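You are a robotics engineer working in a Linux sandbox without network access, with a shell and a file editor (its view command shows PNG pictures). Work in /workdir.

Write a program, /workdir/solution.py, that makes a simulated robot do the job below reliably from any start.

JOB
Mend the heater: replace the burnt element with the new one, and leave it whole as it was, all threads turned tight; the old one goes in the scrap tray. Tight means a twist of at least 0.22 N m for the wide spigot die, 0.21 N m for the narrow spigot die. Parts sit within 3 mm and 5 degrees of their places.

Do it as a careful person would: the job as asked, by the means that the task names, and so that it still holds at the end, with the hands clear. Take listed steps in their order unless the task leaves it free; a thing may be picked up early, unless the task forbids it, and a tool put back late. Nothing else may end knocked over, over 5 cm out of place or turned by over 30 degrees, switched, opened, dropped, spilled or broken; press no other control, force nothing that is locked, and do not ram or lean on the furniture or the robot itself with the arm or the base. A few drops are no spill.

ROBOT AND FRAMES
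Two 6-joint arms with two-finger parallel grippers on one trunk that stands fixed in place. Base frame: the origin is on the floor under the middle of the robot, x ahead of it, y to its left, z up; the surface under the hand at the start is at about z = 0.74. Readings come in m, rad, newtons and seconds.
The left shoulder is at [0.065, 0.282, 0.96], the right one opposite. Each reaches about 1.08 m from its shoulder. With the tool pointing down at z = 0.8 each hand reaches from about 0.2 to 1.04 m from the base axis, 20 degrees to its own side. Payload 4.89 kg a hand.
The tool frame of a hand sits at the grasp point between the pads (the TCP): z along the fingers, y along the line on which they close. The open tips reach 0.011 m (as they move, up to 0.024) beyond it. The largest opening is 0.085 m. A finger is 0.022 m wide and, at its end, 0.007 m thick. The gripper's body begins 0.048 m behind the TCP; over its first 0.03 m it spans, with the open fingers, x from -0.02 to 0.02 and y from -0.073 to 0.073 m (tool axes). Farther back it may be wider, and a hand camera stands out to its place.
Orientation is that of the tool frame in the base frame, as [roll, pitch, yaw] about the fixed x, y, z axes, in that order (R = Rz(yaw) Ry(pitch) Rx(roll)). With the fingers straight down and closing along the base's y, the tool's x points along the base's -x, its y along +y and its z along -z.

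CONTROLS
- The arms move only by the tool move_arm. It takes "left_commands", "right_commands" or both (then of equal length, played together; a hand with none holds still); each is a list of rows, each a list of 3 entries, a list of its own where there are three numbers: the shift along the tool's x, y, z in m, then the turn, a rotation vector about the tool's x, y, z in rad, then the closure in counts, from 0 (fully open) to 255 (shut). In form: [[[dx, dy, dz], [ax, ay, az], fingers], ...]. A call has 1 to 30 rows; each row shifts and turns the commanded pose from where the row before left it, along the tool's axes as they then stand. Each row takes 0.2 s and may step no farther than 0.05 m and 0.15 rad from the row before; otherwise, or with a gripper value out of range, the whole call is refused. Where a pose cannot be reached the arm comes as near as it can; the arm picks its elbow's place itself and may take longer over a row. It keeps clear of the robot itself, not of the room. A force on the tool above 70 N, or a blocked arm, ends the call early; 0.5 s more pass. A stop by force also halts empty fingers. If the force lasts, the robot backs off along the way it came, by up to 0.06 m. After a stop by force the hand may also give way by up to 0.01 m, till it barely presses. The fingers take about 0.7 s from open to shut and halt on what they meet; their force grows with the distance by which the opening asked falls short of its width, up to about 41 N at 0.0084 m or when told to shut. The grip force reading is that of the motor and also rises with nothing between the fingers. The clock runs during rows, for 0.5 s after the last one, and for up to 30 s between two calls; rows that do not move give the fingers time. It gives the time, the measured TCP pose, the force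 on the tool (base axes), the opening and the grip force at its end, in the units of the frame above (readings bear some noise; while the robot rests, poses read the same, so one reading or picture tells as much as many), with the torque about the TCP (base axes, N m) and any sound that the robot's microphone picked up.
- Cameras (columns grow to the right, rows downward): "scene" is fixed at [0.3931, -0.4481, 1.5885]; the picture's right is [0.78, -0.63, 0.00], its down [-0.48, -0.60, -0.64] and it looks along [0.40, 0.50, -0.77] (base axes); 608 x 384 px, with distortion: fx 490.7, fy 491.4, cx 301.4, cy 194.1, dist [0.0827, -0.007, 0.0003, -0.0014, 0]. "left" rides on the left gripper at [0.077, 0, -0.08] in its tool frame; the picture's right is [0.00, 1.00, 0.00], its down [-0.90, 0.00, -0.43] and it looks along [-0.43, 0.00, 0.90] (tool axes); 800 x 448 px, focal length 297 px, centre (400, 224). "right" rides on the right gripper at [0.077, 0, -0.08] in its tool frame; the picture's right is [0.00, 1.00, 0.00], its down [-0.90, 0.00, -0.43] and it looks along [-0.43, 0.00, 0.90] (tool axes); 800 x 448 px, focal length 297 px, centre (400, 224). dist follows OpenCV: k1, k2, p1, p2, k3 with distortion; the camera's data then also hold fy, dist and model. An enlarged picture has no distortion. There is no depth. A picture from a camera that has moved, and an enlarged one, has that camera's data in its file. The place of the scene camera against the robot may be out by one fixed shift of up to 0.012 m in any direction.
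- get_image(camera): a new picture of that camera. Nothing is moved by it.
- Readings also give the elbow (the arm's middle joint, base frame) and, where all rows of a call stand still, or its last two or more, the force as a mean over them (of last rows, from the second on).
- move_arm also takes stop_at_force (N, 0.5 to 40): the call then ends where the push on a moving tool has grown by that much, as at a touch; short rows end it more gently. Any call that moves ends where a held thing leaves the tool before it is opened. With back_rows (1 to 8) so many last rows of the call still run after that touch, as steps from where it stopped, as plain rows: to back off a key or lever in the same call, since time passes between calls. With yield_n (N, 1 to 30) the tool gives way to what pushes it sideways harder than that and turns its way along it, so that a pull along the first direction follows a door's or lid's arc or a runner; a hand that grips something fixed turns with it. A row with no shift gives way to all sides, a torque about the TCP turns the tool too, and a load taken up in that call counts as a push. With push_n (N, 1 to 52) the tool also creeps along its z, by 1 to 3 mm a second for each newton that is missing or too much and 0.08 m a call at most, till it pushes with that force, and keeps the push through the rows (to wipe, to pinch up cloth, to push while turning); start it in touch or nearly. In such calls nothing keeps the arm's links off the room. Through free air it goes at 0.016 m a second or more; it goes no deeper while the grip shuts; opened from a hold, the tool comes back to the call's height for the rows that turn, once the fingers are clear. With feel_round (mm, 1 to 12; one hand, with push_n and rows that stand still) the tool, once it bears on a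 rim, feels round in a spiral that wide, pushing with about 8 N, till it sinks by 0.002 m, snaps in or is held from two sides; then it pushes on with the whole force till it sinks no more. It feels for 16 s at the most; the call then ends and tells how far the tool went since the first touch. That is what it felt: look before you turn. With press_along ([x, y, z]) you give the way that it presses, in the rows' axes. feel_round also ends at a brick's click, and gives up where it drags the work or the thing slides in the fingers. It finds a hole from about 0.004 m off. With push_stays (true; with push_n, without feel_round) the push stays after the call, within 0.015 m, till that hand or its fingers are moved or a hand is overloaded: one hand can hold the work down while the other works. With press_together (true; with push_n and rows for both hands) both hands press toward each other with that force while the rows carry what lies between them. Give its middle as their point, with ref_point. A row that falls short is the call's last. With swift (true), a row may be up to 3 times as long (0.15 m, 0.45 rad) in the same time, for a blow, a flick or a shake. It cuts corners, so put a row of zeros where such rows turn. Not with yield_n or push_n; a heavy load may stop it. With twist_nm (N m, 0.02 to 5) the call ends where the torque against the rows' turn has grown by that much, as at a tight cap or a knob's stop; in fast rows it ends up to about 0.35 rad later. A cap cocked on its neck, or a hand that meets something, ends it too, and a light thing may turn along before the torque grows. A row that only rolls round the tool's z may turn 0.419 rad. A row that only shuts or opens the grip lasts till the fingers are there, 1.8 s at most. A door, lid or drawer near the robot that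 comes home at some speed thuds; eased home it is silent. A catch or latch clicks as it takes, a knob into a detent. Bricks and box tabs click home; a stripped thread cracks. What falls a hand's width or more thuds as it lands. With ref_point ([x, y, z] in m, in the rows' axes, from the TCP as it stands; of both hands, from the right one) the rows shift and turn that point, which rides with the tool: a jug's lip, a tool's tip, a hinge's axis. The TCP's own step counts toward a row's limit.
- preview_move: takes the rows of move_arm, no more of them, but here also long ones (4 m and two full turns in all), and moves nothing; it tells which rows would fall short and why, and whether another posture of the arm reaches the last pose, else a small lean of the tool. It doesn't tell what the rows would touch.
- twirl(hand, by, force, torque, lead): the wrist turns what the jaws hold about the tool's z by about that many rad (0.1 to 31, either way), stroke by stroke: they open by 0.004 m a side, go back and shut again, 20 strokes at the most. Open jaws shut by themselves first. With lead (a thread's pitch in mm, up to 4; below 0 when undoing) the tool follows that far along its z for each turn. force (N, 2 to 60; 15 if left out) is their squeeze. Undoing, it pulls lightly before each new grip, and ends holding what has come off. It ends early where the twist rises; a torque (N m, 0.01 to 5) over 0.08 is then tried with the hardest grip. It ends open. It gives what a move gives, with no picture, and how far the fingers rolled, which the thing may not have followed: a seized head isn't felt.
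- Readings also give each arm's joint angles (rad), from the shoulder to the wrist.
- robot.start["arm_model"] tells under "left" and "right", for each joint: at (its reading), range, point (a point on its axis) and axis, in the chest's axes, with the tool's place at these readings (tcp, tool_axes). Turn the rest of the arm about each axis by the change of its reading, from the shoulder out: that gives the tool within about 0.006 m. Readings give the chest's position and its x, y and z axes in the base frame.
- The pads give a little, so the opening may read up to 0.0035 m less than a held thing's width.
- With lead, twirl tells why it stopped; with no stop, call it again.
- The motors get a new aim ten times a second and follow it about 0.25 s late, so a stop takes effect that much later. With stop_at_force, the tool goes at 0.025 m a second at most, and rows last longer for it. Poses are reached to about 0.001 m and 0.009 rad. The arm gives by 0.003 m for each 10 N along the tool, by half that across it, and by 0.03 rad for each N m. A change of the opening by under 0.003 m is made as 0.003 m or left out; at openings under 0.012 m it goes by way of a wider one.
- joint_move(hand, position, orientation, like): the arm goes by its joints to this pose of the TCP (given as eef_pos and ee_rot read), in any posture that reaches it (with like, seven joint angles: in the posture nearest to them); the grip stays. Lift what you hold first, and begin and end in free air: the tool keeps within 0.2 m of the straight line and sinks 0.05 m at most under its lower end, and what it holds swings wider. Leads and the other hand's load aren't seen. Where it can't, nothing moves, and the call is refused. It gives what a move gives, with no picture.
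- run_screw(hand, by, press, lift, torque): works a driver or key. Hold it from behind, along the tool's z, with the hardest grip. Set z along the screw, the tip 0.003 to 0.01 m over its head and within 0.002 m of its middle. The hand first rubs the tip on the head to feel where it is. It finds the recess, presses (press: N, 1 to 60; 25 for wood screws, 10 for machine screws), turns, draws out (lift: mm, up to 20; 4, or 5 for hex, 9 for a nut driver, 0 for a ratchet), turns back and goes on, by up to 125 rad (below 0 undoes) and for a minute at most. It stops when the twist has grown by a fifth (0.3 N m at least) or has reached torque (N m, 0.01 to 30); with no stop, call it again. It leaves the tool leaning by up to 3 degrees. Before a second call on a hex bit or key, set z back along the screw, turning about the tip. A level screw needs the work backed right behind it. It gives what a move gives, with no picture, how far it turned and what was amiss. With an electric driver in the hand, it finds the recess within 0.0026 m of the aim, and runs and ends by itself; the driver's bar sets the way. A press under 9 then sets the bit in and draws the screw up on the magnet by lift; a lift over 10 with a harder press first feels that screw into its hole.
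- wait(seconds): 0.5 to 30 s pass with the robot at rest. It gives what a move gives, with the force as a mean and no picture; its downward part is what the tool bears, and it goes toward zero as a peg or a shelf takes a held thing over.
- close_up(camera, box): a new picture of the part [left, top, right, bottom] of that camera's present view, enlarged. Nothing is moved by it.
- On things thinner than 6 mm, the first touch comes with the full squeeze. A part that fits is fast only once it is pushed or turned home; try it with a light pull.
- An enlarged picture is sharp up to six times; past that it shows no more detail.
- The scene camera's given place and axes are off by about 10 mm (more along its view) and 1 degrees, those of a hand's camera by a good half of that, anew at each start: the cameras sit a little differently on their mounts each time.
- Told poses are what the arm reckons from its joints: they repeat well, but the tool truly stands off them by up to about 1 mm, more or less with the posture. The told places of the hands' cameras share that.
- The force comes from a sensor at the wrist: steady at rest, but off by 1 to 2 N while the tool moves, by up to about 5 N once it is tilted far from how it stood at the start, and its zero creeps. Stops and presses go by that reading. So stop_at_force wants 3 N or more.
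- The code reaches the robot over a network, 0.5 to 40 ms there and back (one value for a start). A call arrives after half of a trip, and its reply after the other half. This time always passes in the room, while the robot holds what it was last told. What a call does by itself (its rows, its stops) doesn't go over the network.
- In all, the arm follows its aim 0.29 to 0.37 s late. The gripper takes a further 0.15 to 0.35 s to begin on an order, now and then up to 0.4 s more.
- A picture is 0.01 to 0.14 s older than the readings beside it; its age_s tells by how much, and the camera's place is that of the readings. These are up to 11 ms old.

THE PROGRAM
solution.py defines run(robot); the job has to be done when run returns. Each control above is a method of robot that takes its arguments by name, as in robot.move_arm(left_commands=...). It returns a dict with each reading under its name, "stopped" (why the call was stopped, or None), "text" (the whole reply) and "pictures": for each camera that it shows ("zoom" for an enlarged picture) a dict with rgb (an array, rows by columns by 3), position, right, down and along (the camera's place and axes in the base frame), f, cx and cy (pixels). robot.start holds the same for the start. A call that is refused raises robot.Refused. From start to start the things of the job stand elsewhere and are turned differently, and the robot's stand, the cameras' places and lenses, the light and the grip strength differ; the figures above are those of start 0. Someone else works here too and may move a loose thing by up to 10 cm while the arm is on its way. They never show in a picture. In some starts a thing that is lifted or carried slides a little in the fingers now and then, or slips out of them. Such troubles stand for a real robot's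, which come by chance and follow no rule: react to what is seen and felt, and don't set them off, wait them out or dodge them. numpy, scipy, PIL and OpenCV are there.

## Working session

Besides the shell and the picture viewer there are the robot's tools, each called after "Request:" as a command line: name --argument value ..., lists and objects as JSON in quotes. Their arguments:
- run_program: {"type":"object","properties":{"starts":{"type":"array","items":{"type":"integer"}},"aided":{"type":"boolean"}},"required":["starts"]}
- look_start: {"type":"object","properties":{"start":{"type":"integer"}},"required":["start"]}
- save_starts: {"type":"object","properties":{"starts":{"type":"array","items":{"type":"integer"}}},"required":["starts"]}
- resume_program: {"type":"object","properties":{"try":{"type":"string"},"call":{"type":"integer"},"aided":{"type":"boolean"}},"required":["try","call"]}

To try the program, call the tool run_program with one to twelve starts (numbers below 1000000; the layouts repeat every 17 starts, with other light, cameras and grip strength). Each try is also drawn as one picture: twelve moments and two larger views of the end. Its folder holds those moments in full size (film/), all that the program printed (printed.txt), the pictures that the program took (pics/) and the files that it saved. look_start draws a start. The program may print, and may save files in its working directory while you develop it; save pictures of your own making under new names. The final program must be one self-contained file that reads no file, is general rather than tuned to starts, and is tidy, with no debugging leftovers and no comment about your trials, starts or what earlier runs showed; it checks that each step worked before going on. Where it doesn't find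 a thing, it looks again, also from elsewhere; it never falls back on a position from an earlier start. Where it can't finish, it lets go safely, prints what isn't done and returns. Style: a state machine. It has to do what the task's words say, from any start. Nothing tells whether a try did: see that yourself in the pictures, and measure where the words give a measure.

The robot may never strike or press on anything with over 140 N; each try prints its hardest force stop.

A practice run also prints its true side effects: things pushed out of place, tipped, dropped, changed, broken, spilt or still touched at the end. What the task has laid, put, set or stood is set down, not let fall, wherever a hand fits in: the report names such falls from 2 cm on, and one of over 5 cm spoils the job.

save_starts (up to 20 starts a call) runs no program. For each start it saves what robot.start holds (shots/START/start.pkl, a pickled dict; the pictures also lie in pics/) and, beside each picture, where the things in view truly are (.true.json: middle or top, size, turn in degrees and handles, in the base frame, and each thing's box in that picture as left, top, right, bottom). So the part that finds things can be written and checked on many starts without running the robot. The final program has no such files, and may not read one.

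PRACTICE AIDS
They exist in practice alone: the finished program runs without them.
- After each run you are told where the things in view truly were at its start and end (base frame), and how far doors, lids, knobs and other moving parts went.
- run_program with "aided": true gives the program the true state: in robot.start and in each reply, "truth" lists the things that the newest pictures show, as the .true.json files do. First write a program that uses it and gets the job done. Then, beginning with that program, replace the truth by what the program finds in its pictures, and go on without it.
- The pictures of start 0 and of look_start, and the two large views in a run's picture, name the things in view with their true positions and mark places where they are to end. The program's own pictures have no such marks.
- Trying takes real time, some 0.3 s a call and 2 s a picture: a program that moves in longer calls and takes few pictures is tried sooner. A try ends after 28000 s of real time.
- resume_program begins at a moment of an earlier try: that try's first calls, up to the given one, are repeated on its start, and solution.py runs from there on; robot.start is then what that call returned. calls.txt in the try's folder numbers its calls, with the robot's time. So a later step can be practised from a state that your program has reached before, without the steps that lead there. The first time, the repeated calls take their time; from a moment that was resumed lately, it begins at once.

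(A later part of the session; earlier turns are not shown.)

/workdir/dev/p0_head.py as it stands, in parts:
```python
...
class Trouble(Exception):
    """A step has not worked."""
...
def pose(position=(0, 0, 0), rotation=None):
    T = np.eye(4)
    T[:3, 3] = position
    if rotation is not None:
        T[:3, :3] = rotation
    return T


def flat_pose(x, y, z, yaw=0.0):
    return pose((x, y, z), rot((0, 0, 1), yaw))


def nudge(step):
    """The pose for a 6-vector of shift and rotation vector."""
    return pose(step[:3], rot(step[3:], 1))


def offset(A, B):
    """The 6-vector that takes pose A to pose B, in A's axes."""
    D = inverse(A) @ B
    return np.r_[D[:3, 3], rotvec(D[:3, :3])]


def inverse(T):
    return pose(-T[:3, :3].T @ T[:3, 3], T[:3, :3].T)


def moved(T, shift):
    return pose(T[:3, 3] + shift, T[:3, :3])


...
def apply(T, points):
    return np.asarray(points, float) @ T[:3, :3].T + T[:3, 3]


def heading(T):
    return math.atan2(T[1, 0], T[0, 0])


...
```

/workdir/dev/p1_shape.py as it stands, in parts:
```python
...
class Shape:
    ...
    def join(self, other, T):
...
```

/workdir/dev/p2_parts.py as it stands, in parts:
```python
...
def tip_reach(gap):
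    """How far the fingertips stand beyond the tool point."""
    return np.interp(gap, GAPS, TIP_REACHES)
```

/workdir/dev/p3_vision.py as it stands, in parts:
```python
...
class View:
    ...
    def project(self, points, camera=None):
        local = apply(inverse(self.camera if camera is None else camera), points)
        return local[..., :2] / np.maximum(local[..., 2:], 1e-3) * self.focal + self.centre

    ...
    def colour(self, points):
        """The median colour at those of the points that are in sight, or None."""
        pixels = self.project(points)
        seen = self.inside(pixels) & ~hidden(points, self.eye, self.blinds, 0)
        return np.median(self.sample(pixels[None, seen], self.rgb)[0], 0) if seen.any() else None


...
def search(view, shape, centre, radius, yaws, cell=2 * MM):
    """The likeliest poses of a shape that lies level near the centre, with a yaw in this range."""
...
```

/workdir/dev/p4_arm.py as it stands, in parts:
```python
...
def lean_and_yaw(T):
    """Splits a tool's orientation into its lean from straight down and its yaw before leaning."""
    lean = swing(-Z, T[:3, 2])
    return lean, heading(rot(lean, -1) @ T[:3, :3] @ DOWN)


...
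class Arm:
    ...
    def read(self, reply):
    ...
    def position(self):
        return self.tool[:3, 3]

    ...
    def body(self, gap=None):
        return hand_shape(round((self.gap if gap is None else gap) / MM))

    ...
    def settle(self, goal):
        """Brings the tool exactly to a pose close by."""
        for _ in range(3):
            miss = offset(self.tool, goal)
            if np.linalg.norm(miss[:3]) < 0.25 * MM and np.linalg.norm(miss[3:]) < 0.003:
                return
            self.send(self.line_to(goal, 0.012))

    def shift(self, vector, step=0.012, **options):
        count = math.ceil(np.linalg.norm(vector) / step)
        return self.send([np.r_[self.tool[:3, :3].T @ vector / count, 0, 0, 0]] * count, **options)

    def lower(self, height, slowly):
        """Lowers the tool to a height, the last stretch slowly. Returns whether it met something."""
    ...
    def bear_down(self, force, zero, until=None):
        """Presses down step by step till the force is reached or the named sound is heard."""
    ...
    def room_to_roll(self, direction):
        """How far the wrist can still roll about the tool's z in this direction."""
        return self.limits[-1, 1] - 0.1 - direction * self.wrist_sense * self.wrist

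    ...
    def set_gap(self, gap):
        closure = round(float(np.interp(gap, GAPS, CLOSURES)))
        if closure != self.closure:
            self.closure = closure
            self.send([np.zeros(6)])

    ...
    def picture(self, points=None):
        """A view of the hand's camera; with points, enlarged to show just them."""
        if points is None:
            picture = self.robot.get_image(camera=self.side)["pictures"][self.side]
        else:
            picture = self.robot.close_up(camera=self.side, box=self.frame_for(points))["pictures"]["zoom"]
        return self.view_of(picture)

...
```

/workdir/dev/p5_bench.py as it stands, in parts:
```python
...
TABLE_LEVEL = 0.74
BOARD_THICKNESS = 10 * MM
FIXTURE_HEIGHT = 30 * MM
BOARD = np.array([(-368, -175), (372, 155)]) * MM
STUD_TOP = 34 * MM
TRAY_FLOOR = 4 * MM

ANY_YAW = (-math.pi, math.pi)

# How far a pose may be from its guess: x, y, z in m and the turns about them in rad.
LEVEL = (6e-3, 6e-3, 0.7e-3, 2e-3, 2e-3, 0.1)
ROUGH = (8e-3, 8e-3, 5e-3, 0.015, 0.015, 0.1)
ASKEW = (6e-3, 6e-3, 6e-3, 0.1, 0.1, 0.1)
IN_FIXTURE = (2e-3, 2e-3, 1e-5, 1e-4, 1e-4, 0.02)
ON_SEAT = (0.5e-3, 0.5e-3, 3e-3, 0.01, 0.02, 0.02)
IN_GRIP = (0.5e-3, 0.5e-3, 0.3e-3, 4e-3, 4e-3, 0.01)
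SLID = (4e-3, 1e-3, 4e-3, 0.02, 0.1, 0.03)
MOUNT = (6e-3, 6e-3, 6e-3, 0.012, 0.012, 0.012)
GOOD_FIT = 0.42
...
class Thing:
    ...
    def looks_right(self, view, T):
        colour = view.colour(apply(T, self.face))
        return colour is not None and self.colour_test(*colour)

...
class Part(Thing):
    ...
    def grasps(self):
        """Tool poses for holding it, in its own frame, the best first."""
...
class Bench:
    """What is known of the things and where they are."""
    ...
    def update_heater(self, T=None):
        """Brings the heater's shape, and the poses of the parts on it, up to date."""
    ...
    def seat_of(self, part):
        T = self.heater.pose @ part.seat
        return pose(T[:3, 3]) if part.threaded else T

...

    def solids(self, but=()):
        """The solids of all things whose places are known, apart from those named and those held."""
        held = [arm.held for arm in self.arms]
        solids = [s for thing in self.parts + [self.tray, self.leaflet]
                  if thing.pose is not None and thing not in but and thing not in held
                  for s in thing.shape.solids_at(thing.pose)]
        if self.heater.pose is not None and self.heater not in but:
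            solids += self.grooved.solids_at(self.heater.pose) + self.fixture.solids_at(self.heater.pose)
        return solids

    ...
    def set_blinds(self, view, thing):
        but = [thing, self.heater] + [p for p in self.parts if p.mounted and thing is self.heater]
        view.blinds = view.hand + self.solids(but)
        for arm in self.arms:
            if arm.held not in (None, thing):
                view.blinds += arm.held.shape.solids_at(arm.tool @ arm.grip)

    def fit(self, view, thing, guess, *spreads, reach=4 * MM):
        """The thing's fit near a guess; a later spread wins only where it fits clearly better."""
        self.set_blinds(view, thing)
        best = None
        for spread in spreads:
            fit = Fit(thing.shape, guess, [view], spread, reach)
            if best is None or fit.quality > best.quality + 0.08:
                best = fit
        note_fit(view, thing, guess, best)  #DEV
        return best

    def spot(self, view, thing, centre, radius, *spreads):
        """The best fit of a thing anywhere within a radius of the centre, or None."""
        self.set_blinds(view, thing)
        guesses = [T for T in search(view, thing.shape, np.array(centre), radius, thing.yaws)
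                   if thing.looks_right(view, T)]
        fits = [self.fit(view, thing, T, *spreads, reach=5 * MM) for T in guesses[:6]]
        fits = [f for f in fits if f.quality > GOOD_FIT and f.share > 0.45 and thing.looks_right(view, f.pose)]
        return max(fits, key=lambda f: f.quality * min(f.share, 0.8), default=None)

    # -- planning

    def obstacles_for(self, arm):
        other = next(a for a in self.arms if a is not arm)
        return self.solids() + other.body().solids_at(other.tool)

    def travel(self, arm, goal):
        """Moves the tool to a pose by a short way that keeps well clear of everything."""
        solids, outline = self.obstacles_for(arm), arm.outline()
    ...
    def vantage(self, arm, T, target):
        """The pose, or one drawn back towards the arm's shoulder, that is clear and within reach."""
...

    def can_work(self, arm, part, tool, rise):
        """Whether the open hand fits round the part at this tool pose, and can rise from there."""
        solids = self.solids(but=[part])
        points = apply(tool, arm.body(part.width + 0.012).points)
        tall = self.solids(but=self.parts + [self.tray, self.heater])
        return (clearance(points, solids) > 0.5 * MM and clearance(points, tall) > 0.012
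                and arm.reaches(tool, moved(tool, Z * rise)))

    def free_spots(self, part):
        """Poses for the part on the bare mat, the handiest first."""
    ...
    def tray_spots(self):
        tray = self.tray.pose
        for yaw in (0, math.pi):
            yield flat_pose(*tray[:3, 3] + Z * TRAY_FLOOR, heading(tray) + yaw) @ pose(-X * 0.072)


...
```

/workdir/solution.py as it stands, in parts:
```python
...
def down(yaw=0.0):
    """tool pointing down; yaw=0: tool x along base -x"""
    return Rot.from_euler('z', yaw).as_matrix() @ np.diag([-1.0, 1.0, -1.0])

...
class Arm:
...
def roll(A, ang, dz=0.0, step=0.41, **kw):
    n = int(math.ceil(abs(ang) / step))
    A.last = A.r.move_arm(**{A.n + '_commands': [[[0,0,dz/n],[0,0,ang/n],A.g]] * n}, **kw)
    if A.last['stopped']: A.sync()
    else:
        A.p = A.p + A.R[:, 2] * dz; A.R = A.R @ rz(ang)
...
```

```bash
cd /workdir && python3 - <<'E'
s=open('dev/p5_bench.py').read()
a=s.index('    def fit(self, view'); b=s.index('    # -- planning')
s=s[:a]+'''    def fit(self, view, thing, *tries, reach=4 * MM):
        """Fits a thing from (guess, spread) pairs; a later pair wins only if it fits clearly better."""
        self.set_blinds(view, thing)
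        best = None
        for guess, spread in tries:
            fit = Fit(thing.shape, guess, [view], spread, reach)
            note_fit(view, thing, guess, spread, fit)  #DEV
            if best is None or fit.quality > best.quality + 0.08:
                best = fit
            if best.quality > 0.85:
                break
        best.good = best.quality > GOOD_FIT and best.share > 0.3 and thing.looks_right(view, best.pose)
        return best

    def fit_lying(self, view, thing, guess, level):
        """Fits a thing that lies either flat at this level or askew."""
        flat = flat_pose(*guess[:2, 3], level, heading(guess))
        return self.fit(view, thing, (flat, LEVEL), (guess, ASKEW), reach=5 * MM)

    def spot(self, view, thing, centre, radius, spread=None):
        """The best fit of a thing anywhere within a radius of the centre, or None."""
        self.set_blinds(view, thing)
        guesses = [T for T in search(view, thing.shape, np.array(centre), radius, thing.yaws)
                   if thing.looks_right(view, T)]
        fits = [self.fit(view, thing, (T, spread), reach=5 * MM) if spread else self.fit_lying(view, thing, T, centre[2])
                for T in guesses[:5]]
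        return max((f for f in fits if f.good and f.share > 0.45), key=lambda f: f.quality, default=None)

'''+s[b:]
s=s.replace("        return colour is not None and self.colour_test(*colour)","        self.colour = colour  #DEV\n        return colour is None or self.colour_test(*colour)")
s=s.replace("                   if thing.looks_right(view, T)]","                   if view.colour(apply(T, thing.face)) is not None and thing.looks_right(view, T)]")
s=s.replace("ON_SEAT = (0.5e-3, 0.5e-3, 3e-3","ON_SEAT = (1e-3, 1e-3, 3e-3")
s=s.replace('''    def solids(self, but=()):''','''    def rise_from(self, T):
        """How far a part must rise from this pose to be carried."""
        level = self.mat_level + CARRY_HEIGHT
        if T[2, 3] > self.heater.pose[2, 3]:
            level = self.heater.pose[2, 3] + STUD_TOP + 6 * MM
        return max(level - T[2, 3], 0.012)

    def solids(self, but=()):''').replace("TRAY_FLOOR = 4 * MM\n","TRAY_FLOOR = 4 * MM\nCARRY_HEIGHT = 35 * MM\nFINGER_PLAY = 13 * MM\n")
s=s.replace('''    def can_work(self, arm, part, tool, rise):
        """Whether the open hand fits round the part at this tool pose, and can rise from there."""
        solids = self.solids(but=[part])
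        points = apply(tool, arm.body(part.width + 0.012).points)
''','''    def can_work(self, arm, part, place, grasp):
        """Whether the open hand fits round the part at this place, and can rise from there."""
        tool, rise = place @ grasp, self.rise_from(place)
        solids = self.solids(but=[part])
        points = apply(tool, arm.body(part.width + FINGER_PLAY).points)
''')
open('dev/p5_bench.py','w').write(s)
E
cat > dev/p6_job.py <<'E'


# ---------------------------------------------------------------- the job

THREAD_PITCH = 1.25 * MM
THREAD_LENGTH = 6 * MM
TIGHT_TWIST = 0.33
HOLD_DOWN_FORCE = 38
CLIP_FORCE = 52
MOST_TROUBLES = 24

State = enum.Enum("State", "SURVEY CALIBRATE TAKE_STOCK CHOOSE PLAN SIGHT AIM FIND GRASP UNSCREW UNCLIP LIFT "
                           "SET_DOWN SEAT SCREW CLIP VERIFY CHECK RECOVER GIVE_UP END")
Goal = enum.Enum("Goal", "MAT TRAY HEATER")


class Job:
    """The state machine. Each state is a method that returns the next state or raises Trouble.

    One part at a time is taken to a goal: the mat, the scrap tray or its seat on the heater.
    """

    def __init__(self, robot):
        self.left, self.right = self.arms = [Arm(robot, "left"), Arm(robot, "right")]
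        self.bench = Bench(self.arms)
        self.arm = self.right
        self.part = self.goal = self.grasp = self.place = None
        self.sighted = False
        self.troubles = 0

    def run(self, state=State.SURVEY):
        while state is not State.END:
            note_state(self, state)  #DEV
            try:
                state = getattr(self, state.name.lower())()
            except (Trouble, self.arm.robot.Refused) as trouble:
                print(f"{state.name}: {trouble}")
                self.troubles += 1
                state = State.RECOVER if self.troubles < MOST_TROUBLES else State.GIVE_UP

    # -- helpers

    def other(self, arm):
        return self.left if arm is self.right else self.right

    def send_to_rest(self, arm):
        if np.linalg.norm(arm.position - arm.rest[:3, 3]) > 0.03:
            self.bench.travel(arm, arm.rest)

    def go(self, arm, goal):
        self.send_to_rest(self.other(arm))
        self.bench.travel(arm, goal)

    def look_from(self, arm, tool, target, points=None):
        """Takes a picture from this tool pose or, if that cannot be had, from one drawn back."""
        self.send_to_rest(self.other(arm))
        tool = self.bench.vantage(arm, tool, target)
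        if tool is None:
            raise Trouble(f"the {arm.side} hand cannot get a view")
        self.bench.travel(arm, tool)
        return arm.picture(points)

    def measure_heater(self, arm, view):
        bench = self.bench
        guess = flat_pose(*bench.heater.pose[:2, 3], arm.heater_level, heading(bench.heater.pose))
        fit = bench.fit(view, bench.heater, (guess, IN_FIXTURE), reach=3 * MM)
        if fit.quality < GOOD_FIT:
            bench.set_blinds(view, bench.heater)
            fit = bench.spot(view, bench.heater, guess[:3, 3], 0.03, IN_FIXTURE)
        if fit is None:
            raise Trouble("the heater does not look as it should")
        bench.update_heater(fit.pose)

    def hunt(self, thing, near=None):
        """Looks for a loose thing, first near a point, then all over the bench."""
        bench = self.bench
        thing.pose = None
        spots = [] if near is None else [(near, 0), (near, 90), (near, -90)]
        for yaw in (0, 90):
            spots += [(apply(bench.heater.pose, (x, y, 0)), yaw) for x, y in (
                (-0.25, -0.03), (-0.25, -0.17), (0, 0.1), (0.25, -0.03), (-0.25, 0.14), (0.25, 0.14), (0, -0.12))]
        for spot, yaw in spots:
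            spot = np.array([*spot[:2], bench.mat_level])
            arm = min(self.arms, key=lambda a: np.linalg.norm(a.pivots[0] - spot) - 0.1 * (a is self.arm))
            try:
                view = self.look_from(arm, pose(spot + Z * 0.19, rot(Z, math.radians(yaw)) @ DOWN), spot)
            except Trouble:
                continue
            fit = bench.spot(view, thing, spot, 0.22)
            if fit:
                thing.pose = fit.pose
                return
        raise Trouble(f"the {thing.name} is not to be found")

    # -- getting to know the bench

    def survey(self):
        bench = self.bench
        level = TABLE_LEVEL + BOARD_THICKNESS + FIXTURE_HEIGHT
        for arm, view in self.overviews():
            fit = bench.spot(view, bench.heater, (0.75, 0, level), 0.4, ROUGH)
            if fit is None:
                continue
            centre = fit.pose[:3, 3]
            over = pose((centre[0] - 0.08, centre[1], 1.06), DOWN)
            view = self.look_from(self.right, over, centre, apply(fit.pose, bench.heater.shape.corners * 1.3))
            fit = bench.spot(view, bench.heater, (*centre[:2], level), 0.04, ROUGH)
            if fit:
                bench.update_heater(flat_pose(*fit.pose[:2, 3], level, heading(fit.pose)))
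                self.find_leaflet()
                return State.CALIBRATE
        raise Trouble("the heater is not to be found")

    def overviews(self):
        for arm in self.arms[::-1]:
            yield arm, arm.picture()
        for arm, x, y in ((self.right, 0.65, -0.1), (self.left, 0.72, 0.15), (self.right, 0.5, 0), (self.right, 0.7, -0.3)):
            self.go(arm, pose((x, y, 1.08), rot(Y, -0.2) @ DOWN))
            yield arm, arm.picture()

    def find_leaflet(self):
        """The leaflet stands behind the board, where the hands must keep off it."""
        bench, arm = self.bench, self.right
        leaflet = bench.leaflet
        back = heading(bench.heater.pose) - math.pi / 2
        leaflet.yaws = (back - 0.14, back + 0.14)
        foot = apply(bench.heater.pose, (0, BOARD[0, 1] - 0.015, -FIXTURE_HEIGHT - BOARD_THICKNESS))
        arm.set_gap(0)
        for aside in (-0.04, 0.04, -0.12):
            eye = np.array([foot[0] - 0.24, foot[1] + aside, 1.05])
            self.go(arm, pose(eye, rot(Y, -0.55) @ DOWN))
            fit = bench.spot(arm.picture(), leaflet, foot, 0.1, ROUGH)
            if fit:
                leaflet.pose = flat_pose(*fit.pose[:2, 3], foot[2], heading(fit.pose))
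                return
        leaflet.pose = flat_pose(*foot, back)

    def calibrate(self):
        """Finds how each hand's camera really sits, from views of the heater and a touch on it."""
        for arm in self.arms[::-1]:
            if arm.heater_level is None:
                self.calibrate_arm(arm)
        return State.TAKE_STOCK

    def calibrate_arm(self, arm):
        bench, heater = self.bench, self.bench.heater
        arm.set_gap(0.085)
        views, sightings = [], []
        for along, yaw in ((0, 90), (-0.045, 0), (0.045, 0), (0, -90)):
            target = apply(heater.pose, (along, 0, 0.03))
            tool = pose(target + Z * 0.095, rot(Z, math.radians(yaw)) @ DOWN)
            view = self.look_from(arm, tool, target, heater.corners())
            fit = bench.spot(view, heater, heater.pose[:3, 3], 0.03, ROUGH)
            if fit:
                views.append(view)
                sightings.append(view.project(apply(fit.pose, heater.shape.corners)))
        if len(views) < 3:
            raise Trouble(f"the {arm.side} camera does not make out the heater")
        T, _ = reconcile(heater, views, sightings)
        bench.update_heater(T)
        level = self.feel_heater_level(arm)
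        bench.update_heater(moved(T, Z * (level - T[2, 3])))
        T, mount_error = reconcile(heater, views, sightings)
        for view in views:
            view.camera = view.told @ mount_error
        fit = Fit(heater.shape, T, views, IN_FIXTURE, 2 * MM, MOUNT)
        note_calibration(arm, views, heater, fit)  #DEV
        if fit.quality < GOOD_FIT:
            raise Trouble(f"the views of the {arm.side} camera disagree")
        arm.mount_error, arm.heater_level = fit.mount_error, level
        bench.update_heater(fit.pose)

    def feel_heater_level(self, arm):
        part = self.bench.shield if arm is self.right else self.bench.narrow
        expected = self.fingertips_on(arm, part)
        arm.bear_down(7, self.touch(arm, expected))
        level = self.bench.heater.pose[2, 3] + arm.position[2] - expected[2, 3]
        arm.shift(Z * 0.02)
        return level

    def fingertips_on(self, arm, part):
        """The tool pose that puts the shut fingertips on the middle of a part's top."""
        top = apply(part.pose, Z * part.shape.corners[:, 2].max())
        return pose(top + Z * tip_reach(0), DOWN)

    def touch(self, arm, tool):
        """Comes down with shut fingers till they bear near this pose. Returns the force's zero."""
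        if arm.closure < CLOSURES[0]:
            arm.shift(Z * max(tool[2, 3] + 0.014 - arm.position[2], 1e-4))
            arm.set_gap(0)
        self.bench.travel(arm, moved(tool, Z * 0.014))
        arm.settle(moved(tool, Z * 0.014))
        zero = arm.force[2]
        if not arm.lower(tool[2, 3] - 0.012, 0.024):
            raise Trouble(f"the {arm.side} hand has felt nothing")
        return zero

    def take_stock(self):
        for thing in (self.bench.tray, self.bench.new):
            if thing.pose is None:
                self.hunt(thing)
        return State.CHOOSE

    # -- choosing a move

    def choose(self):
        bench = self.bench
        to_do = [part for part in bench.parts if not part.finished]
        in_the_way = [part for part in to_do if part.mounted]
        if not to_do:
            return State.CHECK
        self.part = in_the_way[-1] if in_the_way else to_do[0]
        self.goal = Goal.TRAY if self.part is bench.burnt else Goal.MAT if in_the_way else Goal.HEATER
        self.sighted = False
        return State.FIND if self.part.pose is None else State.PLAN

    def places(self):
        if self.goal is Goal.HEATER:
            return [self.bench.seat_of(self.part)]
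        if self.goal is Goal.TRAY:
            return list(self.bench.tray_spots())
        return list(itertools.islice(self.bench.free_spots(self.part), 12))

    def plan(self):
        """Chooses a hand, a grasp and a place that all go together."""
        bench, part = self.bench, self.part
        places = self.places()
        for arm in sorted(self.arms, key=lambda a: a.side != part.side):
            for grasp in part.grasps():
                if not bench.can_work(arm, part, part.pose, grasp):
                    continue
                for place in places:
                    if bench.can_work(arm, part, place, grasp):
                        self.sighted &= arm is self.arm
                        self.arm, self.grasp, self.place = arm, grasp, place
                        return State.AIM if self.sighted or self.goal is Goal.MAT else State.SIGHT
        raise Trouble(f"no hand can take the {part.name} to the {self.goal.name.lower()}")

    def sight(self):
        """Looks at the place with the hand still empty, from where it will let the part down."""
        bench, arm = self.bench, self.arm
        target = self.place[:3, 3]
        arm.set_gap(0.085)
        if self.goal is Goal.HEATER:
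            tool = moved(self.place @ self.grasp, Z * (bench.rise_from(self.place) + 0.02))
            self.measure_heater(arm, self.look_from(arm, tool, target, bench.heater.corners()))
        else:
            target = bench.tray.pose[:3, 3]
            view = self.look_from(arm, pose(target + Z * 0.15, DOWN), target)
            fit = bench.spot(view, bench.tray, target, 0.14)
            if fit:
                bench.tray.pose = fit.pose
            else:
                self.hunt(bench.tray, target)
        self.sighted = True
        return State.PLAN

    # -- taking a part

    def aim(self):
        bench, arm, part = self.bench, self.arm, self.part
        arm.set_gap(part.width + FINGER_PLAY)
        tool, target = moved(part.pose @ self.grasp, Z * 0.05), part.pose[:3, 3]
        if part.mounted:
            self.measure_heater(arm, self.look_from(arm, tool, target, bench.heater.corners()))
            return State.GRASP
        view = self.look_from(arm, tool, target, part.corners())
        fit = bench.fit_lying(view, part, part.pose, bench.mat_level)
        if not fit.good:
            return State.FIND
        part.pose = fit.pose
        return State.GRASP if bench.can_work(arm, part, part.pose, self.grasp) else State.PLAN

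    def find(self):
        part = self.part
        self.hunt(part, None if part.pose is None else part.pose[:3, 3])
        return State.CHOOSE if part.mounted or self.goal is not Goal.HEATER else State.PLAN

    def grasp_part(self):
        bench, arm, part = self.bench, self.arm, self.part
        tool = part.pose @ self.grasp
        over = moved(tool, Z * (part.shape.corners[:, 2].max() - part.tip_level + 0.008))
        bench.travel(arm, over)
        arm.settle(over)
        if arm.lower(tool[2, 3], 0.004) and arm.position[2] > tool[2, 3] + 3 * MM:
            raise Trouble(f"the fingers have met something above the {part.name}")
        arm.settle(tool)
        self.zero = arm.force[2]
        arm.set_gap(0)
        if abs(arm.gap - part.width) > 4 * MM:
            raise Trouble(f"the fingers have not got the {part.name}")
        if not part.mounted:
            fit = bench.fit_lying(arm.picture(part.corners()), part, part.pose, bench.mat_level)
            if not fit.good or np.linalg.norm(offset(part.pose, fit.pose)[:3]) > 5 * MM:
                raise Trouble(f"the {part.name} does not sit right in the fingers")
            part.pose = fit.pose
        arm.grip = inverse(arm.tool) @ part.pose
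        if part.mounted and part.threaded:
            return State.UNSCREW
        return State.UNCLIP if part.mounted and part is bench.shield else State.LIFT

    def stroke_back(self, direction, axis, gap):
        """Opens, winds the wrist back for a stroke in this direction, and grips again."""
        arm = self.arm
        arm.set_gap(self.part.width + 0.01)
        arm.roll(-direction * arm.room_to_roll(-direction))
        arm.settle(pose((*axis[:2], arm.position[2]), rot(Z, lean_and_yaw(arm.tool)[1]) @ DOWN))
        self.zero = arm.force[2]
        arm.set_gap(gap)

    def comes_free(self):
        """Tries a light pull; if more than the part's own weight hangs on, gives way again."""
        arm = self.arm
        arm.shift(Z * 3.5 * MM, step=1.5 * MM)
        if self.zero - arm.force[2] < 3.6:
            return True
        arm.shift(-Z * 3.5 * MM, step=1.5 * MM)
        return False

    def unscrew(self):
        arm, part = self.arm, self.part
        turns = 0
        for _ in range(9):
            stroke = arm.room_to_roll(-1)
            if arm.roll(-stroke, THREAD_PITCH):
                raise Trouble(f"the {part.name} does not turn")
            turns += stroke / (2 * math.pi)
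            if (turns * THREAD_PITCH > THREAD_LENGTH or not part.fastened) and self.comes_free():
                return State.LIFT
            self.stroke_back(-1, part.pose[:3, 3], 0)
        raise Trouble(f"the {part.name} does not come off its thread")

    def unclip(self):
        """One hand holds the heater down beside the shield while the other pulls the shield off."""
        bench, arm, helper = self.bench, self.arm, self.other(self.arm)
        slant = bench.heater.pose[:3, :3] @ rot(Y, math.radians(35)) @ rot(Z, math.pi) @ DOWN
        edge = apply(bench.heater.pose, (-0.014, 0, 0.024))
        hold = pose(edge - slant @ (0.011, 0, tip_reach(0)), slant)
        helper.bear_down(HOLD_DOWN_FORCE, self.touch(helper, hold))
        for _ in range(16):
            arm.shift(Z * 2 * MM, step=1 * MM)
            note('pull', arm.position, arm.force, arm.gap, arm.text)  #DEV
            risen = arm.position[2] - (self.part.pose @ self.grasp)[2, 3]
            if risen > 7 * MM and self.zero - arm.force[2] < 3:
                break
        else:
            raise Trouble("the heat shield does not come off")
        helper.shift(Z * 0.04, step=8 * MM)
        self.send_to_rest(helper)
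        return State.LIFT

    def lift(self):
        bench, arm, part = self.bench, self.arm, self.part
        if not self.comes_free():
            raise Trouble(f"the {part.name} is stuck")
        arm.held, part.mounted, part.fastened = part, False, False
        bench.update_heater()
        arm.shift(Z * max(bench.rise_from(part.pose) - (arm.tool @ arm.grip)[2, 3] + part.pose[2, 3], 1e-3), step=8 * MM)
        return State.SEAT if self.goal is Goal.HEATER else State.SET_DOWN

    # -- putting a part

    def carry_over(self, place):
        """Brings the part over a place, and sees how it sits in the fingers by now."""
        bench, arm, part = self.bench, self.arm, self.part
        over = moved(place, Z * bench.rise_from(place))
        bench.travel(arm, over @ inverse(arm.grip))
        guess = arm.tool @ arm.grip
        view = arm.picture(apply(guess, part.shape.corners))
        fit = bench.fit(view, part, (guess, IN_GRIP), (guess, SLID), reach=3 * MM)
        if fit.good:
            arm.grip = inverse(arm.tool) @ fit.pose
        arm.settle(over @ inverse(arm.grip))
        return fit.good

    def let_go(self, place):
        arm = self.arm
        self.part.pose = place
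        arm.let_go()
        arm.shift(Z * (self.part.shape.corners[:, 2].max() - self.part.tip_level + 0.01))

    def set_down(self):
        arm = self.arm
        self.carry_over(self.place)
        height = (self.place @ inverse(arm.grip))[2, 3]
        if not arm.lower(height - 0.012, 0.018):
            raise Trouble(f"the {self.part.name} has met no ground")
        if arm.position[2] > height + 3.5 * MM:
            raise Trouble(f"something lies under the {self.part.name}")
        self.let_go(arm.tool @ arm.grip)
        return State.VERIFY

    def seat(self):
        bench, arm, part = self.bench, self.arm, self.part
        place = bench.seat_of(part)
        if not self.carry_over(place):
            raise Trouble(f"the {part.name} has shifted in the fingers")
        height = (place @ inverse(arm.grip))[2, 3] + (THREAD_LENGTH if part.threaded else 0)
        arm.lower(height - 3 * MM, 0.03)
        note('seat', (arm.position[2] - height) / MM, arm.force, arm.text)  #DEV
        if arm.position[2] > height + 1.8 * MM:
            raise Trouble(f"the {part.name} does not go onto its seat")
        arm.held, part.mounted = None, True
        bench.update_heater()
        if part.threaded:
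            return State.SCREW
        self.let_go(place)
        return State.CLIP if part is bench.shield else State.VERIFY

    def screw(self):
        """Runs the die down with a light grip, then tightens it by small steps with a hard one."""
        arm, part = self.arm, self.part
        axis, light = part.pose[:3, 3], part.width - 2.5 * MM
        arm.shift(-Z * 1 * MM)
        for _ in range(9):
            stopped = arm.roll(arm.room_to_roll(1), THREAD_PITCH, twist_nm=0.15)
            note('screw', arm.position, arm.force, arm.torque, arm.wrist, arm.text)  #DEV
            if stopped:
                break
            self.stroke_back(1, axis, light)
        else:
            raise Trouble(f"the {part.name} does not take its thread")
        part.fastened = True
        arm.set_gap(part.width + 0.01)
        arm.roll(min(arm.room_to_roll(1) - 1.5, -0.01))
        arm.settle(pose((*axis[:2], arm.position[2]), rot(Z, lean_and_yaw(arm.tool)[1]) @ DOWN))
        zero = arm.torque[2]
        arm.set_gap(0)
        for _ in range(60):
            twist = arm.torque[2] - zero
            note('tighten', arm.wrist, twist, arm.text)  #DEV
            if twist > TIGHT_TWIST:
                self.let_go(part.pose)
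                return State.VERIFY
            arm.roll(0.02 if twist < 0.1 else 0.008)
        raise Trouble(f"the {part.name} does not get tight")

    def clip(self):
        arm = self.arm
        tool = self.fingertips_on(arm, self.part)
        tool[:3, :3] = rot(Z, lean_and_yaw(arm.tool)[1]) @ DOWN
        snapped = arm.bear_down(CLIP_FORCE, self.touch(arm, tool), until="snap")
        note('clip', snapped, arm.position, arm.force, arm.text)  #DEV
        arm.shift(Z * 0.04, step=8 * MM)
        if not snapped:
            raise Trouble("the heat shield has not snapped home")
        self.part.fastened = True
        return State.VERIFY

    def verify(self):
        bench, arm, part = self.bench, self.arm, self.part
        if arm.gap < part.width:
            arm.set_gap(part.width + FINGER_PLAY)
        grasp = self.grasp if not part.threaded else inverse(part.pose) @ pose((part.pose @ self.grasp)[:3, 3], arm.tool[:3, :3])
        view = self.look_from(arm, moved(part.pose @ grasp, Z * 0.05), part.pose[:3, 3], part.corners())
        if self.goal is Goal.HEATER:
            fit = bench.fit(view, part, (part.pose, ON_SEAT))
            miss = offset(part.pose, fit.pose)
            if not fit.good or np.linalg.norm(miss[:3]) > 2.5 * MM or np.linalg.norm(miss[3:]) > 0.035:
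                raise Trouble(f"the {part.name} does not sit on its seat")
        else:
            fit = bench.fit_lying(view, part, part.pose, self.place[2, 3])
            if not fit.good:
                return State.FIND
            part.pose = fit.pose
        part.finished = self.goal is not Goal.MAT
        return State.CHOOSE

    # -- ending

    def check(self):
        for arm in self.arms:
            self.send_to_rest(arm)
        print("The heater is mended.")
        return State.END

    def recover(self):
        raise SystemExit('trouble')  #DEV

    def give_up(self):
        return State.END


def reconcile(thing, views, sightings):
    """The thing's pose at its known level, and the camera's mount error, that explain the sightings."""
    spread = np.array((0.02, 0.02, 1e-5, 1e-5, 1e-5, 0.1) + MOUNT)

    def misses(x):
        corners = apply(thing.pose @ nudge(x[:6] * spread[:6]), thing.shape.corners)
        mount_error = nudge(x[6:] * spread[6:])
        return np.concatenate([(view.project(corners, view.told @ mount_error) - seen).ravel() / 10
                               for view, seen in zip(views, sightings)] + [x])

    x = least_squares(misses, np.zeros(12)).x * spread
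    return thing.pose @ nudge(x[:6]), nudge(x[6:])


def run(robot):
    Job(robot).run()
E
python3 - <<'E'
s=open('/workdir/dev/p6_job.py').read()
s=s.replace('FIND GRASP UNSCREW','FIND TAKE UNSCREW').replace('State.GRASP','State.TAKE').replace('def grasp_part(self)','def take(self)')
open('/workdir/dev/p6_job.py','w').write(s)
E
cat > dev/harness.py <<'E'


# ================================================================ DEV harness
import os, pickle, sys, time, types, io, traceback
np.set_printoptions(precision=4, suppress=True, linewidth=200)
DEV = types.SimpleNamespace(calls=0, t=0.0, pics=0, t0=time.time(), truth=None, fits=[], view=None, robot=None)
SPREADS = {v: k for k, v in list(globals().items()) if isinstance(v, tuple) and len(v) == 6 and k.isupper()}


def extra(text):
    return ' | '.join(l for l in text.split('\n') if not l.startswith(('left_', 'right_', 'chest', 'time')) and 'joints allow' not in l)[:260]


def note(tag, *a):
    print('     ', tag, *[extra(x) if isinstance(x, str) else round(float(x), 4) if isinstance(x, float) else x for x in a], flush=True)


def short(T):
    r = Rotation.from_matrix(T[:3, :3]).as_euler('xyz', degrees=True)
    return '(%.1f %.1f %.1f | %.1f %.1f %.1f)' % (*T[:3, 3] * 1000, *r)


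def note_fit(view, thing, guess, spread, fit):
    d = offset(guess, fit.pose) * 1000
    c = view.colour(apply(fit.pose, thing.face))
    print('      fit p%s %-13s %-10s q%.2f s%.2f %s d=%s col=%s' % (view.picture.get('n'), thing.name, SPREADS.get(tuple(spread)), fit.quality, fit.share, short(fit.pose), d.round(1), None if c is None else c.astype(int)), flush=True)
    DEV.fits.append(dict(n=view.picture.get('n'), name=thing.name, guess=guess, spread=spread, pose=fit.pose, q=fit.quality, camera=view.camera, blinds=view.blinds, hand=view.hand, shape=thing.shape.__dict__ if thing.name == 'heater' else None))


def note_calibration(arm, views, heater, fit):
    print('      calibrated', arm.side, 'q%.2f' % fit.quality, short(fit.pose), (offset(np.eye(4), fit.mount_error) * 1000).round(1))
    for v in views:
        f = Fit(heater.shape, fit.pose, [v], IN_FIXTURE, 2 * MM)
        print('        view', v.picture.get('n'), 'q%.2f' % f.quality, (offset(fit.pose, f.pose) * 1000)[[0, 1, 5]].round(2))


class Saver(pickle.Pickler):
    def persistent_id(self, o):
        if o is DEV.robot: return ('robot', '')
        if isinstance(o, enum.Enum): return ('enum', type(o).__name__ + '.' + o.name)
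        if isinstance(o, (type, types.FunctionType)) and globals().get(o.__name__) is o and o.__module__ == __name__: return ('name', o.__name__)


class Loader(pickle.Unpickler):
    def persistent_load(self, p):
        return DEV.robot if p[0] == 'robot' else eval(p[1])


def note_state(job, state):
    print('[%d t%.0f r%.0f] %s %s %s %s' % (DEV.calls, DEV.t, time.time() - DEV.t0, state.name, job.part and job.part.name, job.goal and job.goal.name, job.arm.side), flush=True)
    try:
        os.makedirs('ck', exist_ok=True)
        with open('ck/%d_%s.pkl' % (DEV.calls, state.name), 'wb') as f:
            Saver(f).dump((job, state, DEV.calls, DEV.pics))
    except Exception as e:
        print('checkpoint failed', e)
    if 'on_state' in globals(): on_state(job, state)


class Spy:
    def __init__(self, robot):
        self.inner, self.start, self.Refused = robot, robot.start, robot.Refused

    def __getattr__(self, name):
        def call(**kw):
            r = getattr(self.inner, name)(**kw)
            DEV.calls += 1
            DEV.t = r.get('time_s', DEV.t)
            if name not in ('get_image', 'close_up') and (r.get('stopped') or 'heard' in r['text']):
                if 'heard' in r['text'] or not ('stop_at_force' in kw or 'twist_nm' in kw): print('      !! call', DEV.calls, extra(r['text']), flush=True)
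            for p in (r.get('pictures') or {}).values():
                DEV.pics += 1
                p['n'] = DEV.pics
                os.makedirs('v', exist_ok=True)
                cv2.imwrite('v/%03d.png' % DEV.pics, p['rgb'][..., ::-1])
                pickle.dump(({k: v for k, v in p.items() if k != 'rgb'}, r.get('truth')), open('v/%03d.pkl' % DEV.pics, 'wb'))
                if r.get('truth'):
                    things = r['truth']['things'] if isinstance(r['truth'], dict) else r['truth']
                    seen = DEV.truth = DEV.truth or {}
                    for t in things:
                        now = (t.get('centre'), t['yaw'], t.get('tilt'))
                        if 'centre' in t and seen.get(t['name']) != now: print('      truth', t['name'], *now, t.get('foot_top_z'))
                        seen[t['name']] = now
            return r
        return call


def run(robot):
    DEV.robot = Spy(robot)
    try:
        if RESUME:
            job, state, DEV.calls, DEV.pics = Loader(open(RESUME, 'rb')).load()
            if 'on_resume' in globals(): state = on_resume(job, state) or state
            job.run(state)
        else:
            Job(DEV.robot).run()
    except SystemExit as e:
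        print('exit', e)
    except Exception:
        traceback.print_exc(file=sys.stdout)
    finally:
        pickle.dump(DEV.fits, open('fits.pkl', 'wb'))
        print('done: calls', DEV.calls, 'sim', DEV.t, 'real %.0f' % (time.time() - DEV.t0))
E
cat > dev/build.py <<'E'
"""build.py final | dev [resume_checkpoint] [extra.py]"""
import glob, sys, re
src = ''.join(open(f).read() for f in sorted(glob.glob('/workdir/dev/p[0-9]_*.py')))
if sys.argv[1] == 'final':
    src = ''.join(l for l in src.splitlines(True) if '#DEV' not in l)
else:
    ck = [a for a in sys.argv[2:] if a.endswith('.pkl')]
    src += '\nRESUME = %r\n' % ('/workdir/' + ck[0] if ck else None) + open('/workdir/dev/harness.py').read()
    for a in sys.argv[2:]:
        if a.endswith('.py'): src += '\n' + open(a).read()
compile(src, 'solution.py', 'exec')
open('/workdir/solution.py', 'w').write(src)
print(len(src.splitlines()), 'lines')
E
python3 dev/build.py dev && python3 -m pyflakes solution.py 2>/dev/null | head
```

```text
1643 lines
```

Request:
run_program --starts '[1]' --aided true

```text
start 1: the program ran to its end; ended at 318 s after 185 calls; force stops 0; side effects: rw shield is still touched; picture: runs/010_start1/film.png
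truly, at the start (base frame, m): element middle [0.747, -0.241, 0.76], turned 87.0 degrees; flat plate half middle [0.684, 0.063, 0.799], turned -90.0 degrees; perforated heat shield middle [0.684, -0.028, 0.799], turned -90.0 degrees; wide spigot die middle [0.684, 0.04, 0.819], turned -90.0 degrees; narrow spigot die middle [0.684, 0.106, 0.819], turned -90.0 degrees; burnt element middle [0.684, 0.047, 0.796], turned -90.0 degrees; scrap top [0.599, -0.203, 0.754], turned -90.0 degrees; scrap tray middle [0.599, -0.203, 0.762], turned -90.0 degrees; grooved plate half middle [0.684, 0.041, 0.797], turned -90.0 degrees; rework kit board middle [0.694, 0.042, 0.765], turned -90.0 degrees; rework kit leaflet middle [0.977, 0.079, 0.873], turned -90.0 degrees
truly, at the end (base frame, m): element middle [0.747, -0.241, 0.76], turned 87.0 degrees; flat plate half middle [0.684, 0.063, 0.799], turned -90.0 degrees; perforated heat shield middle [0.684, -0.028, 0.799], turned -90.0 degrees; wide spigot die middle [0.58, 0.025, 0.765], turned 164.0 degrees; narrow spigot die middle [0.594, 0.1, 0.765], turned 163.0 degrees; burnt element middle [0.683, 0.048, 0.796], turned -90.0 degrees; scrap top [0.599, -0.203, 0.754], turned -90.0 degrees; grooved plate half middle [0.684, 0.041, 0.797], turned -90.0 degrees; rework kit board middle [0.694, 0.042, 0.765], turned -90.0 degrees; scrap tray middle [0.599, -0.203, 0.762], turned -90.0 degrees; rework kit leaflet middle [0.977, 0.079, 0.873], turned -90.0 degrees
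  0.3 -0.2 -0.2 -0.8  0. ] col=[30 28 20]
      fit p17 narrow die    SLID       q0.74 s0.72 (593.6 100.3 782.6 | -0.1 0.3 0.3) d=[ 0.3  0.5 -2.3 -2.5  8.6  0. ] col=[30 27 20]
[113 t192 r240] VERIFY narrow die MAT left
      truth narrow spigot die [0.594, 0.1, 0.765] 163.0 0 [0.75, 0.78]
      fit p18 narrow die    LEVEL      q0.56 s1.00 (592.7 100.7 748.5 | -0.0 0.0 -0.2) d=[-0.6  0.3 -0.2 -0.   0.1 -0. ] col=[58 54 46]
      fit p18 narrow die    ASKEW      q0.67 s1.00 (593.6 100.6 746.0 | -0.3 0.7 -0.2) d=[ 0.3  0.3 -1.7 -3.2 12.8  0. ] col=[56 52 45]
[115 t193 r242] CHOOSE narrow die MAT left
[115 t193 r242] PLAN wide die MAT left
[115 t193 r242] AIM wide die MAT left
      fit p19 heater        IN_FIXTURE q0.70 s0.99 (683.1 40.5 778.7 | -0.0 -0.0 90.8) d=[ 0.2  0.2 -0.  -0.  -0.  11.2] col=[97 71 28]
[118 t196 r245] TAKE wide die MAT left
[127 t208 r257] UNSCREW wide die MAT left
[157 t271 r376] LIFT wide die MAT left
[159 t274 r379] SET_DOWN wide die MAT left
      truth flat plate half [0.684, 0.063, 0.799] -90.0 0 [0.794, 0.804]
      truth perforated heat shield [0.683, -0.028, 0.799] -90.0 0 [0.787, 0.81]
      truth wide spigot die [0.579, 0.025, 0.799] 164.0 1 [0.783, 0.814]
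      truth burnt element [0.684, 0.048, 0.796] -90.0 0 [0.784, 0.808]
      truth grooved plate half [0.684, 0.041, 0.797] -90.0 0 [0.78, 0.814]
      fit p20 wide die      IN_GRIP    q0.09 s0.77 (578.1 25.4 783.3 | -0.1 -0.2 0.3) d=[-0.6  0.3 -0.1 -0.2 -0.6 -0. ] col=[85 62 28]
      fit p20 wide die      SLID       q0.75 s0.80 (578.3 25.6 781.7 | -0.3 -0.6 0.3) d=[-0.5  0.5 -1.7 -3.6 -8.3 -0. ] col=[88 64 28]
[167 t289 r404] VERIFY wide die MAT left
      truth wide spigot die [0.58, 0.025, 0.765] 164.0 0 [0.75, 0.78]
      fit p21 wide die      LEVEL      q0.56 s1.00 (578.9 25.3 748.3 | -0.0 0.0 -0.2) d=[ 0.1  0.3 -0.4 -0.1  0.   0. ] col=[157 118  57]
      fit p21 wide die      ASKEW      q0.63 s1.00 (579.5 25.1 746.5 | -0.1 0.4 -0.2) d=[ 0.7  0.1 -1.6  3.   1.8  0. ] col=[156 117  56]
[169 t290 r405] CHOOSE wide die MAT left
[169 t290 r405] PLAN heat shield MAT left
[169 t290 r405] AIM heat shield MAT right
      fit p22 heater        IN_FIXTURE q0.79 s0.75 (682.9 41.1 779.4 | -0.0 0.0 90.1) d=[  0.5   0.2  -0.   -0.    0.  -11.1] col=[237 246 237]
[173 t298 r411] TAKE heat shield MAT right
[182 t310 r421] UNCLIP heat shield MAT right
UNCLIP: the left hand has not arrived
[185 t318 r448] RECOVER heat shield MAT right
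exit trouble
done: calls 185 sim 318.0 real 448
```

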